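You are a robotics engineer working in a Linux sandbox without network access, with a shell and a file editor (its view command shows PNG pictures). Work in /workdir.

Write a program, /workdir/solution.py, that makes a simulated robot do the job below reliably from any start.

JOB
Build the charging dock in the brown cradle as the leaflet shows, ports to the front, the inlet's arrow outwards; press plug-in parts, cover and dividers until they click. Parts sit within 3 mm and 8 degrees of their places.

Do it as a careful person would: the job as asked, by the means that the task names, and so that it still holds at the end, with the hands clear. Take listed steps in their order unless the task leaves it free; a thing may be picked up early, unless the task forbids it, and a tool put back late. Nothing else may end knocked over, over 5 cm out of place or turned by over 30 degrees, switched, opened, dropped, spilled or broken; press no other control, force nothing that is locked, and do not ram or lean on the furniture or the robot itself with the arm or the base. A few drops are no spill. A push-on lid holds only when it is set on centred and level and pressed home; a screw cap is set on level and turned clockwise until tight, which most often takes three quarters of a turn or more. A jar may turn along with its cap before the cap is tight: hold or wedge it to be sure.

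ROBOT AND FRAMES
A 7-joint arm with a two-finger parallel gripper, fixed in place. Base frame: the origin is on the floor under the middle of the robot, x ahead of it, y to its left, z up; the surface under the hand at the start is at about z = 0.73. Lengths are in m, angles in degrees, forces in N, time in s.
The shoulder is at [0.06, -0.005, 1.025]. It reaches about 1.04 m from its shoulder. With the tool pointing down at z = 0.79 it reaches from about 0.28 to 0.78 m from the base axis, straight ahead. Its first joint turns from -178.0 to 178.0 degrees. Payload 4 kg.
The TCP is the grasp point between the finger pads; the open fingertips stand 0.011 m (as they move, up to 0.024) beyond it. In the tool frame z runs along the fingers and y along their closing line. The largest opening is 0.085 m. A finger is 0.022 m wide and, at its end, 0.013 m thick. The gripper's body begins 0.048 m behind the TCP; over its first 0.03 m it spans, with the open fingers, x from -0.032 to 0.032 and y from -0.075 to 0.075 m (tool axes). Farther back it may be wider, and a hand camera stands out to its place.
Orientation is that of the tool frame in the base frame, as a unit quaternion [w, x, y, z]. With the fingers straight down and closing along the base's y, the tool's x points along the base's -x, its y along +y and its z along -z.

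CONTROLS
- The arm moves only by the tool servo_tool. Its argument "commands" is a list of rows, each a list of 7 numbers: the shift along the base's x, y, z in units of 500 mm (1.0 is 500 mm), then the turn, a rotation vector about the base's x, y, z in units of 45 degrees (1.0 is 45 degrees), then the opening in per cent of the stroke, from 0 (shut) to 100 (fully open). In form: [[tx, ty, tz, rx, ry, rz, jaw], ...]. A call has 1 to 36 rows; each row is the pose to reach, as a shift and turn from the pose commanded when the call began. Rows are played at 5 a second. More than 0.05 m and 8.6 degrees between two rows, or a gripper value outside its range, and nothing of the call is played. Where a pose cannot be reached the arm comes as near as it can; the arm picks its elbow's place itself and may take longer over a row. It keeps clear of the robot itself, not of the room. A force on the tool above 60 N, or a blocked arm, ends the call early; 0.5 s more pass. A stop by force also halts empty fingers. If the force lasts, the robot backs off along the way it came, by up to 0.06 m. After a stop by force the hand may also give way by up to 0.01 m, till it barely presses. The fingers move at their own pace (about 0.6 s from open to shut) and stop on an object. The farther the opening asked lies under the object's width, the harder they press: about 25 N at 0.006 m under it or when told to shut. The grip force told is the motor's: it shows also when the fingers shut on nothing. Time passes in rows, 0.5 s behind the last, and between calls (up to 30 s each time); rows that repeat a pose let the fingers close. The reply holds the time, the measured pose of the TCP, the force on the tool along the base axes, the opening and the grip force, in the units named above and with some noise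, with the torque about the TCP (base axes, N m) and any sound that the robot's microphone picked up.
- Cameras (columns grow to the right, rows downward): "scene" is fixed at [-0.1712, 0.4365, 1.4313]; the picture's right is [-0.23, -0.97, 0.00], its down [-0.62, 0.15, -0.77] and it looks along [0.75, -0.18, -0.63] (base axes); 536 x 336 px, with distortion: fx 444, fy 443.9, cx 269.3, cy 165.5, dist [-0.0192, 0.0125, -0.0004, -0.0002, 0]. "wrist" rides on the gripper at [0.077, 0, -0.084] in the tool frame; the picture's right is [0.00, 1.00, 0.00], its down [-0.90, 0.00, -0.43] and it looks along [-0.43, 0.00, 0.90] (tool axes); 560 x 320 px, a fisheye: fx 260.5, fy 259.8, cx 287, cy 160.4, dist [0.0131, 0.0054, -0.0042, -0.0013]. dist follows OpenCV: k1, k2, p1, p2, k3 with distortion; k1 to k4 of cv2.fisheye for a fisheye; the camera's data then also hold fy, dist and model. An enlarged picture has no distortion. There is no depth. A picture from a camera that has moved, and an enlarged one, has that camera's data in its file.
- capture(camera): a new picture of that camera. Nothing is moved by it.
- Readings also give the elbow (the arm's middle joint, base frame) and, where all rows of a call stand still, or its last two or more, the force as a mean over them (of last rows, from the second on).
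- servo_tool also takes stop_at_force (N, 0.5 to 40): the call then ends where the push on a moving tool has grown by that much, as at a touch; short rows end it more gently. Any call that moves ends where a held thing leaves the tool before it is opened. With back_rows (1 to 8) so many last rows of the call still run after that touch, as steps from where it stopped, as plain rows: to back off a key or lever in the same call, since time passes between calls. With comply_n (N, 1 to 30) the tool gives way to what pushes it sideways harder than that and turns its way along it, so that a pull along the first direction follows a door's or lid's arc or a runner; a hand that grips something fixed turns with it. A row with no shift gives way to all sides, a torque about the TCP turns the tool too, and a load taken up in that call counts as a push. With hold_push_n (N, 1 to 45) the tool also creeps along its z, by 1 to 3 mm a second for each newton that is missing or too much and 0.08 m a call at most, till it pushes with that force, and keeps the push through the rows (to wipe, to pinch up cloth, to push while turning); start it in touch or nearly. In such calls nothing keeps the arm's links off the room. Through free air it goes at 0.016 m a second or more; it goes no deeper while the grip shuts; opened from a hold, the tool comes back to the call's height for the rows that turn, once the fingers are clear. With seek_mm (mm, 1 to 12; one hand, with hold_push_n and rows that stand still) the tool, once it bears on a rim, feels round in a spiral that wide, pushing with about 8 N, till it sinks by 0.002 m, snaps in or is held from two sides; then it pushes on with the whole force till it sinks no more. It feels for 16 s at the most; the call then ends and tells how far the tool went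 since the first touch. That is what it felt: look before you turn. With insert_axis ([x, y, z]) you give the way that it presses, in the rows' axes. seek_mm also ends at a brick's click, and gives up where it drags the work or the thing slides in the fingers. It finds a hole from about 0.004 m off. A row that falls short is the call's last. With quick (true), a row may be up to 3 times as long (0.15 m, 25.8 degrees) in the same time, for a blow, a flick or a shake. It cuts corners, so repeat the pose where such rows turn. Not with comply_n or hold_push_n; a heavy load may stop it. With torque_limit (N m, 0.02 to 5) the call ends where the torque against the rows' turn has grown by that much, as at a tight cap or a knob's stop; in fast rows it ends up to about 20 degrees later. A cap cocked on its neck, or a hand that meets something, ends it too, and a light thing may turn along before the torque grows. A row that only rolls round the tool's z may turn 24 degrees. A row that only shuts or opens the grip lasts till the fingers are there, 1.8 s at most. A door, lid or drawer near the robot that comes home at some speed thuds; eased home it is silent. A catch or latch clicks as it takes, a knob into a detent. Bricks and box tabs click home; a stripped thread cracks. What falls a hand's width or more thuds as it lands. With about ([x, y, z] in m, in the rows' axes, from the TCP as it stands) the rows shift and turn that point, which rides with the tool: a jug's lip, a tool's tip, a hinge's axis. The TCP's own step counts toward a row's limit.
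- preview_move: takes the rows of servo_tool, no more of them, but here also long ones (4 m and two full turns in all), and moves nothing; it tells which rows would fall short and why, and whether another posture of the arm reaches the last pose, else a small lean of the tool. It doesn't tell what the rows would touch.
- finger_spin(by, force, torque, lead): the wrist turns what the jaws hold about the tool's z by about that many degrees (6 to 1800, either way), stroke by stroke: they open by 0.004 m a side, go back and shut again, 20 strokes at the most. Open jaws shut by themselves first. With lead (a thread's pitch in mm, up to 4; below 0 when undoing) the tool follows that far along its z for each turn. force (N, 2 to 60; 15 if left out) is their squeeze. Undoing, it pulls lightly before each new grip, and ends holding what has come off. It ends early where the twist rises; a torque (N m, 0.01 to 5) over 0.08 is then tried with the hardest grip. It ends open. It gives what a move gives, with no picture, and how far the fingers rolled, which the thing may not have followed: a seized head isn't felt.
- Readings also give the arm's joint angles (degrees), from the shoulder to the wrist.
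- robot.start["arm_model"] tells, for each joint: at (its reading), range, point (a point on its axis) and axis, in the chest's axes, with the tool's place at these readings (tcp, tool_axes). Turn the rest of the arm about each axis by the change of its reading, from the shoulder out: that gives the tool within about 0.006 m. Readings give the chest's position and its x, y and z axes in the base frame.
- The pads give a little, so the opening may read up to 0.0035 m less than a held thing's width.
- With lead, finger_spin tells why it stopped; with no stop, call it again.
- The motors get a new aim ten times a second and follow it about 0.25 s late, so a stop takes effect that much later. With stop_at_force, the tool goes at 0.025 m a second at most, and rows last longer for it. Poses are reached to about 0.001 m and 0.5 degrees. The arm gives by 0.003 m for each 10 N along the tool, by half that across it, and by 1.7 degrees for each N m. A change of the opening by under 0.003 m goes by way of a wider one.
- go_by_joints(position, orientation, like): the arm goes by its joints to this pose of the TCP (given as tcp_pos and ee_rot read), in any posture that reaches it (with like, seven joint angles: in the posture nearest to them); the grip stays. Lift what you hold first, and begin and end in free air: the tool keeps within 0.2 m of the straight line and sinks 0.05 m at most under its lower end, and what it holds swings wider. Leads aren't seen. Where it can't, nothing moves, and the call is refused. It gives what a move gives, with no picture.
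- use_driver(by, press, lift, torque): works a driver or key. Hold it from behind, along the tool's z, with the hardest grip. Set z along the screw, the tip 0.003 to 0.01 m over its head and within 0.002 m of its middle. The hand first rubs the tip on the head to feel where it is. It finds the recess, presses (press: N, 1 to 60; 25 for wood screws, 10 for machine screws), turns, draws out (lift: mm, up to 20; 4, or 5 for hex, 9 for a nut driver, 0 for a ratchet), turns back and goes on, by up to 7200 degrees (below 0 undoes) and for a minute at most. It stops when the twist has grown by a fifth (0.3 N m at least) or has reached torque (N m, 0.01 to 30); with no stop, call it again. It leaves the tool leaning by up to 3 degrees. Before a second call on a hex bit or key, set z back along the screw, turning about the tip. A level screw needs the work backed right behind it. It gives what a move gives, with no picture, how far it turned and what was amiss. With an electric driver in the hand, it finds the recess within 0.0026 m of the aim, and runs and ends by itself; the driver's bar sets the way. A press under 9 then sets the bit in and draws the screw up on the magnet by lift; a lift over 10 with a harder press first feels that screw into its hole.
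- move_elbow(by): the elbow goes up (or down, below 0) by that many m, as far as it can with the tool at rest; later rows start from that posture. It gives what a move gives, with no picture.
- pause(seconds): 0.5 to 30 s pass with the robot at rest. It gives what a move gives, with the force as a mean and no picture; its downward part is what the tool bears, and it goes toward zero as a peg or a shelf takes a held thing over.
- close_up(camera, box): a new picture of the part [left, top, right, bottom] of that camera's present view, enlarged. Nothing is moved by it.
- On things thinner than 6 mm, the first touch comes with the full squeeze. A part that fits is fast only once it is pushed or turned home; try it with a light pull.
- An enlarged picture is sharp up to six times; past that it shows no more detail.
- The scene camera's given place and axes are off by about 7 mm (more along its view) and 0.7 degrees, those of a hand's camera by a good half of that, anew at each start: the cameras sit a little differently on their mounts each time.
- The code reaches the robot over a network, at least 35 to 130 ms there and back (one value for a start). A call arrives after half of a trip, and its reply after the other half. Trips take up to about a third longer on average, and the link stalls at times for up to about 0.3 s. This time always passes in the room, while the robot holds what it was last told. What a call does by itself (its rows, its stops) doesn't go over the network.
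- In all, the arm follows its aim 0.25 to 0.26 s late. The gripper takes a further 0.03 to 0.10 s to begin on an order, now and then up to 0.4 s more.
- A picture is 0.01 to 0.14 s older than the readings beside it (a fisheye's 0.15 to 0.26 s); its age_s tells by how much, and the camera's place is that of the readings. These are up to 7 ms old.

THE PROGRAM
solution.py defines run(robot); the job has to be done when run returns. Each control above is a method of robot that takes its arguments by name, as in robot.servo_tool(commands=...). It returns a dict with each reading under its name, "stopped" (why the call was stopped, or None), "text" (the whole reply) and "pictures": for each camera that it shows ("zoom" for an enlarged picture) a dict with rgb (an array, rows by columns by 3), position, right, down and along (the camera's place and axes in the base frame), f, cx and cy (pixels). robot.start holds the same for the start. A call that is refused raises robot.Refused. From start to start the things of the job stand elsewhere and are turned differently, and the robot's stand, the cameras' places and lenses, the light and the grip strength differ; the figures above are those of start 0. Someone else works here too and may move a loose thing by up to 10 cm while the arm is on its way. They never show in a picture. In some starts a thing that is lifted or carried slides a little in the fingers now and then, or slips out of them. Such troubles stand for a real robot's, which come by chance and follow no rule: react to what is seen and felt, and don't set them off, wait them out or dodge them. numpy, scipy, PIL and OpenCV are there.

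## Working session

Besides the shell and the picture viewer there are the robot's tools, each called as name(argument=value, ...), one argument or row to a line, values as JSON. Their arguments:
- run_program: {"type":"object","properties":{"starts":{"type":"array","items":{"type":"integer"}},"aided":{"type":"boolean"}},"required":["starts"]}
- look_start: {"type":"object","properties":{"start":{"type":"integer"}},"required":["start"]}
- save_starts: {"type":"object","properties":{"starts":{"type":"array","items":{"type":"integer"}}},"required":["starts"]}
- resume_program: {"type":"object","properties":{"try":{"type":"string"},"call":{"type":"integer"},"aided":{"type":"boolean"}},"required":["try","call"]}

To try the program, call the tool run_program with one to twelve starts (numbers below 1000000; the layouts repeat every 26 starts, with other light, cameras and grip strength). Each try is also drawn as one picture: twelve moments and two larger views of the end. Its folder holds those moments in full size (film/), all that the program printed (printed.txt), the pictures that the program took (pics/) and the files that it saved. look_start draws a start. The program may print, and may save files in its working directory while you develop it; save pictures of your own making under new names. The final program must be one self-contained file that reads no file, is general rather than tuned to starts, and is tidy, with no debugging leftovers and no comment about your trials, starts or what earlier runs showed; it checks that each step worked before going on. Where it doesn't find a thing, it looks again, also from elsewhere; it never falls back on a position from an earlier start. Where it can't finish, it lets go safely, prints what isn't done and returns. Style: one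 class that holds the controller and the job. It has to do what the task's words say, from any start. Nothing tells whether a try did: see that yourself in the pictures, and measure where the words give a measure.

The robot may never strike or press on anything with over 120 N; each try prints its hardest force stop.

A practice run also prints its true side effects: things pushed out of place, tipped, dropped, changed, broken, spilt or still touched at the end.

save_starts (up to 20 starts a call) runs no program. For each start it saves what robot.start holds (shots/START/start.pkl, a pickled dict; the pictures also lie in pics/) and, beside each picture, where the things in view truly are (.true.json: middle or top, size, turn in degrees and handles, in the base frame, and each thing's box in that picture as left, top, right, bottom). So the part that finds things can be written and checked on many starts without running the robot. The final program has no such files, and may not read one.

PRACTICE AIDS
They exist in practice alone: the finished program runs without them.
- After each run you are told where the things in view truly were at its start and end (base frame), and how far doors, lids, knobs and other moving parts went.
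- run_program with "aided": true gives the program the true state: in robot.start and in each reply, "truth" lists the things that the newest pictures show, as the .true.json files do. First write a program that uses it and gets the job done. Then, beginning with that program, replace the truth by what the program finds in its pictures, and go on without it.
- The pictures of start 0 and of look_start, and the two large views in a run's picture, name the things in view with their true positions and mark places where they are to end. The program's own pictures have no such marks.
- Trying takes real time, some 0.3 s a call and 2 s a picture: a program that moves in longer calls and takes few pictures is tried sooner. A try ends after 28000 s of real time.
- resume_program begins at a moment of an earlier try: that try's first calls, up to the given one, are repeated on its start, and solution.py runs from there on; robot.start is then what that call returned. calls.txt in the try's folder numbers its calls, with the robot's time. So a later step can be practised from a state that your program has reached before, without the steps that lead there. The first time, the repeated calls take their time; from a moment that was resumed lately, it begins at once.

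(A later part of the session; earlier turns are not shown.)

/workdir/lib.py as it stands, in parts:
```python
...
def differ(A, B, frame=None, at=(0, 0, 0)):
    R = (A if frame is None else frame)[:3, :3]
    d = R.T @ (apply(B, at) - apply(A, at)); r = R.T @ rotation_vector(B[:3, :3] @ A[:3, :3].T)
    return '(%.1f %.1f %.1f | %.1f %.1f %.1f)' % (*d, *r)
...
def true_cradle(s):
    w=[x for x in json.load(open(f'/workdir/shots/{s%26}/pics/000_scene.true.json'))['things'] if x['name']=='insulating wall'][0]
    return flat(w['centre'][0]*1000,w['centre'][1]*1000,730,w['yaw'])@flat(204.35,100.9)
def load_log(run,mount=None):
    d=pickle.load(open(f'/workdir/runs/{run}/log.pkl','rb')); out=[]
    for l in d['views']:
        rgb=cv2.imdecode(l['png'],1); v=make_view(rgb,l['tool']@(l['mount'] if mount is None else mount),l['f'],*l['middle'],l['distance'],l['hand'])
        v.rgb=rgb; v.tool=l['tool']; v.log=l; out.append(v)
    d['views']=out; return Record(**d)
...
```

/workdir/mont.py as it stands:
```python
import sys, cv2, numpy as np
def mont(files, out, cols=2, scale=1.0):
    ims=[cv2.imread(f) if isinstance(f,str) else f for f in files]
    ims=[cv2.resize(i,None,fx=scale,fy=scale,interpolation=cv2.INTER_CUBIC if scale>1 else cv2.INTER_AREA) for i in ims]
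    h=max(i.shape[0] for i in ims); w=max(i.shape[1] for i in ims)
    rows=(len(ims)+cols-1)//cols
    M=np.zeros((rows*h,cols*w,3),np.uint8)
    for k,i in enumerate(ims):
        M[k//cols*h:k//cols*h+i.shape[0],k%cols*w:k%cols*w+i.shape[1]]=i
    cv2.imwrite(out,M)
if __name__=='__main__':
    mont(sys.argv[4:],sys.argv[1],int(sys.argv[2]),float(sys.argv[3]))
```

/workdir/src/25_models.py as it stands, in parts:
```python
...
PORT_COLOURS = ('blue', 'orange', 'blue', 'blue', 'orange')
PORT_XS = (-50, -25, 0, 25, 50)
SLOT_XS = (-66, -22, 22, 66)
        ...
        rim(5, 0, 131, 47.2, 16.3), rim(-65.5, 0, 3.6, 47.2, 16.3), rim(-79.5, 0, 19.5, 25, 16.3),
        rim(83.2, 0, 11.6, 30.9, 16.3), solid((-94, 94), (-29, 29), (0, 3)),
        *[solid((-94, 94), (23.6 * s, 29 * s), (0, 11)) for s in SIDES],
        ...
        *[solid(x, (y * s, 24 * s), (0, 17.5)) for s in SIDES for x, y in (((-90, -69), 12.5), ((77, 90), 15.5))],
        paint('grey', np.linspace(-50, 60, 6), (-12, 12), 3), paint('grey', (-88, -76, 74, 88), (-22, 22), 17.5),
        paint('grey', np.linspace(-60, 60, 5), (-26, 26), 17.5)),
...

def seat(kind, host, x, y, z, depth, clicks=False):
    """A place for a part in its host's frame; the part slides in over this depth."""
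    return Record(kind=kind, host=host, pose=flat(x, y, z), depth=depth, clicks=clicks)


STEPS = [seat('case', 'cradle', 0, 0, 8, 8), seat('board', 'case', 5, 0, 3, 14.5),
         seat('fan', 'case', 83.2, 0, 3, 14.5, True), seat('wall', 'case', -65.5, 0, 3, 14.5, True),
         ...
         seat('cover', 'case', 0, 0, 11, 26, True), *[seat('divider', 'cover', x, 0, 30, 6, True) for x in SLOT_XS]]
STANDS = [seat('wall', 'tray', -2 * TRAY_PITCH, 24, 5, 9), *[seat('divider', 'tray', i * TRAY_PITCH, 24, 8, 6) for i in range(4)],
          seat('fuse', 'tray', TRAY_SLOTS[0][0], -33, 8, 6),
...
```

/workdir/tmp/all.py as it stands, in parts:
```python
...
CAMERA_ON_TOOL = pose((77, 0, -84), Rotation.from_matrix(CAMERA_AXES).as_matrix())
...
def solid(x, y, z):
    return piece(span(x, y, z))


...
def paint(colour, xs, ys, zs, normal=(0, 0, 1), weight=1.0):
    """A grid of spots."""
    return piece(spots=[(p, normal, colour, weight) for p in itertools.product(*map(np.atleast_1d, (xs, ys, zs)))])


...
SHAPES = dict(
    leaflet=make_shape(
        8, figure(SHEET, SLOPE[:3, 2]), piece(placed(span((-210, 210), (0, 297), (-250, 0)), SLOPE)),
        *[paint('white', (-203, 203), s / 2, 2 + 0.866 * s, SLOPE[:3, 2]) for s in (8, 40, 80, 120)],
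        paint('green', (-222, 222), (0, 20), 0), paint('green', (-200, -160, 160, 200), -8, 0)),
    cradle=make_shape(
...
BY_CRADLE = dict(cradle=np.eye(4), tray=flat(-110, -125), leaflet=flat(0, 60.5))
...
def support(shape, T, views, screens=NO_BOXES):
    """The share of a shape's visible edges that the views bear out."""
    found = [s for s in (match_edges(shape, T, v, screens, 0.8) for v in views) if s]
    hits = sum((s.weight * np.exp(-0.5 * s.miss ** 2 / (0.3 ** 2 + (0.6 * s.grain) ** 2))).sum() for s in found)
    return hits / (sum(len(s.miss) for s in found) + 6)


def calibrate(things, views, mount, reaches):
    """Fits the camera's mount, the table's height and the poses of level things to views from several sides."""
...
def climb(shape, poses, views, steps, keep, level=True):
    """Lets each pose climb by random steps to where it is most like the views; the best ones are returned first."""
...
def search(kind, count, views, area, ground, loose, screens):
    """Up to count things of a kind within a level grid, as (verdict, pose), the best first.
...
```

```bash
cd /workdir; cat > t20.py <<'E'
from lib import *
def trial(run,s):
    d=load_log(run,CAMERA_ON_TOOL); V=d.views[:13]
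    T0={k:T for k,T,_ in V[0].log['things']}
    th=[Record(kind=k,shape=SHAPES[k],pose=T0[k]) for k in('cradle','tray')]
    print(run,'seed',differ(true_cradle(s),th[0].pose))
    for t in th: t.pose=climb(t.shape,[t.pose]*3,V,(20,10,5,2.5),1)[0]
    print(' climb',differ(true_cradle(s),th[0].pose),differ(true_cradle(s)@BY_CRADLE['tray'],th[1].pose))
    m=CAMERA_ON_TOOL
    for r in ((8,6,4,3,2,1.2,0.8),(4,3,2,1.2,0.8),(6,6,4,4,3,3,2,1.2,0.8),(2,1.2,0.8)):
        m=calibrate(th,V,m,r)
        print(' ',differ(CAMERA_ON_TOOL,m),differ(true_cradle(s),th[0].pose),differ(true_cradle(s)@BY_CRADLE['tray'],th[1].pose),['%.2f'%support(t.shape,t.pose,V) for t in th])
    return V,th
if __name__=='__main__':
    for run,s in (('012_start5',5),('012_start0',0),('012_start3',3)): trial(run,s)
E
python3 t20.py
```

```text
012_start5 seed (-2.7 7.2 0.0 | 0.0 0.0 -0.2)
 climb (-5.4 2.6 0.0 | 0.0 0.0 -0.9) (-4.2 3.7 0.0 | 0.0 0.0 -0.4)
  (-2.6 2.3 -1.8 | 0.2 -0.1 0.0) (-1.3 1.3 -0.0 | 0.0 0.0 -0.3) (-1.9 1.3 -0.0 | 0.0 0.0 -0.2) ['0.52', '0.53']
  (-5.6 1.6 -1.6 | -0.0 0.1 -0.2) (0.1 -0.4 -0.0 | 0.0 0.0 0.0) (0.2 -0.4 -0.0 | 0.0 0.0 -0.0) ['0.79', '0.87']
  (-5.6 1.6 -1.6 | -0.0 0.1 -0.2) (0.1 -0.4 -0.0 | 0.0 0.0 0.0) (0.2 -0.4 -0.0 | 0.0 0.0 -0.0) ['0.79', '0.87']
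  (-5.7 1.6 -1.6 | -0.0 0.1 -0.2) (0.1 -0.4 -0.0 | 0.0 0.0 0.0) (0.2 -0.4 -0.0 | 0.0 0.0 -0.0) ['0.79', '0.87']
012_start0 seed (-5.0 8.3 0.0 | 0.0 0.0 0.3)
 climb (-0.7 -0.0 0.0 | 0.0 0.0 1.0) (1.1 -0.8 0.0 | 0.0 0.0 -0.5)
  (-0.1 0.7 -1.7 | 0.1 -0.1 0.2) (0.3 0.1 -0.0 | 0.0 0.0 -0.0) (0.1 0.1 -0.0 | 0.0 0.0 -0.0) ['0.80', '0.89']
  (-0.1 0.7 -1.6 | 0.1 -0.1 0.2) (0.3 0.1 -0.0 | 0.0 0.0 -0.0) (0.1 0.1 -0.0 | 0.0 0.0 -0.0) ['0.80', '0.89']
  (-0.1 0.7 -1.6 | 0.1 -0.1 0.2) (0.3 0.1 -0.0 | 0.0 0.0 -0.0) (0.1 0.1 -0.0 | 0.0 0.0 -0.0) ['0.81', '0.89']
  (-0.1 0.7 -1.6 | 0.1 -0.1 0.2) (0.3 0.1 -0.0 | 0.0 0.0 -0.0) (0.1 0.1 -0.0 | 0.0 0.0 -0.0) ['0.80', '0.89']
012_start3 seed (-9.0 8.4 0.0 | 0.0 0.0 -0.4)
 climb (-9.3 0.5 0.0 | 0.0 0.0 1.1) (-5.9 4.8 0.0 | 0.0 0.0 -0.0)
  (-0.7 4.4 -2.3 | -0.2 -0.2 0.3) (-0.2 0.1 0.0 | 0.0 0.0 0.0) (-0.2 0.1 0.0 | 0.0 0.0 0.0) ['0.83', '0.89']
  (-0.7 4.4 -2.3 | -0.2 -0.2 0.3) (-0.2 0.1 0.1 | 0.0 0.0 0.0) (-0.2 0.1 0.1 | 0.0 0.0 0.0) ['0.83', '0.89']
  (-0.8 4.4 -2.3 | -0.2 -0.2 0.3) (-0.2 0.1 0.1 | 0.0 0.0 0.0) (-0.2 0.1 0.1 | 0.0 0.0 0.0) ['0.83', '0.89']
  (-0.8 4.5 -2.3 | -0.2 -0.2 0.3) (-0.2 0.1 0.2 | 0.0 0.0 0.0) (-0.2 0.1 0.2 | 0.0 0.0 0.0) ['0.84', '0.89']
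```

```bash
cd /workdir; python3 - <<'E'
s=open('src/25_models.py').read()
old=s[s.index("STEPS = ["):s.index("STANDS = [")]
s=s.replace(old,"""STEPS = [seat('case', 'cradle', 0, 0, 8, 8), seat('board', 'case', 5, 0, 7.2, 10.3),
         seat('fan', 'case', 83.2, 0, 4, 13.5), seat('wall', 'case', -65.5, 0, 3.6, 13.9), seat('inlet', 'case', -79.5, 0, 4, 13.5),
         *[seat('sink', 'board', x, 12.5, 1.9, 11.7, True) for x in (-26, 26)], seat('fuse', 'board', -50.8, 12.6, 3.3, 6, True),
         *[seat(colour, 'board', x, -15.5, 3, 6, True) for colour, x in zip(PORT_COLOURS, PORT_XS)],
         seat('cover', 'case', 0, 0, 11, 6.5, True), *[seat('divider', 'cover', x, 0, 30, 6, True) for x in SLOT_XS]]
""")
s=s.replace("solid((-94, 94), (-29, 29), (0, 3))","solid((-94, 94), (-29, 29), (0, 4))").replace("(-12, 12), 3), paint('grey'","(-12, 12), 7), paint('grey'")
s=s.replace("""25))



def seat""","""25))


def seat""")
open('src/25_models.py','w').write(s)
E
(timeout 570 python3 sim.py 2 3 4 6 7 8 9 10 > tmp/o1.txt 2>&1 &  timeout 570 python3 sim.py 11 13 14 15 16 17 18 19 > tmp/o2.txt 2>&1; wait); cat tmp/o1.txt tmp/o2.txt | python3 -c "
import sys,re
for l in sys.stdin:
    it=re.findall(r'\S+:NONE@\[.*?\]|LOOP|\S+\([^)]*\)',l)
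    print(l.split()[0],len(it),' '.join(i for i in it if 'NONE' in i or 'LOOP' in i or 'SKEW' in i or int(re.search(r'\((\d+)',i).group(1))>=13))"; head -1 tmp/o1.txt
```

```text
2 6 
3 9 fan>case(10 SKEW w30 1.1 t26/15 m6/6 5s)
4 6 
6 5 
7 9 
8 7 
9 7 
11 9 fuse>table(10 SKEW w22 2.2 t13/15 m3/6 12s)
13 6 
14 7 
15 7 
16 5 
17 5 inlet>case(8 SKEW w24 0.9 t19/15 m6/6 4s)
18 7 
19 7 
2 fuse>tray(1 w11 0.5 t1/0 m6/6 2s) blue>table(2 w18 0.7 t8/0 m3/6 10s) board>case(7 w20 3.4 t15/15 m6/6 1s) blue>table(1 w18 0.5 t1/0 m6/6 9s) blue>tray(5 w18 1.1 t60/30 m6/6 5s) blue>tray(5 w18 1.1 t60/30 m6/6 5s)
```

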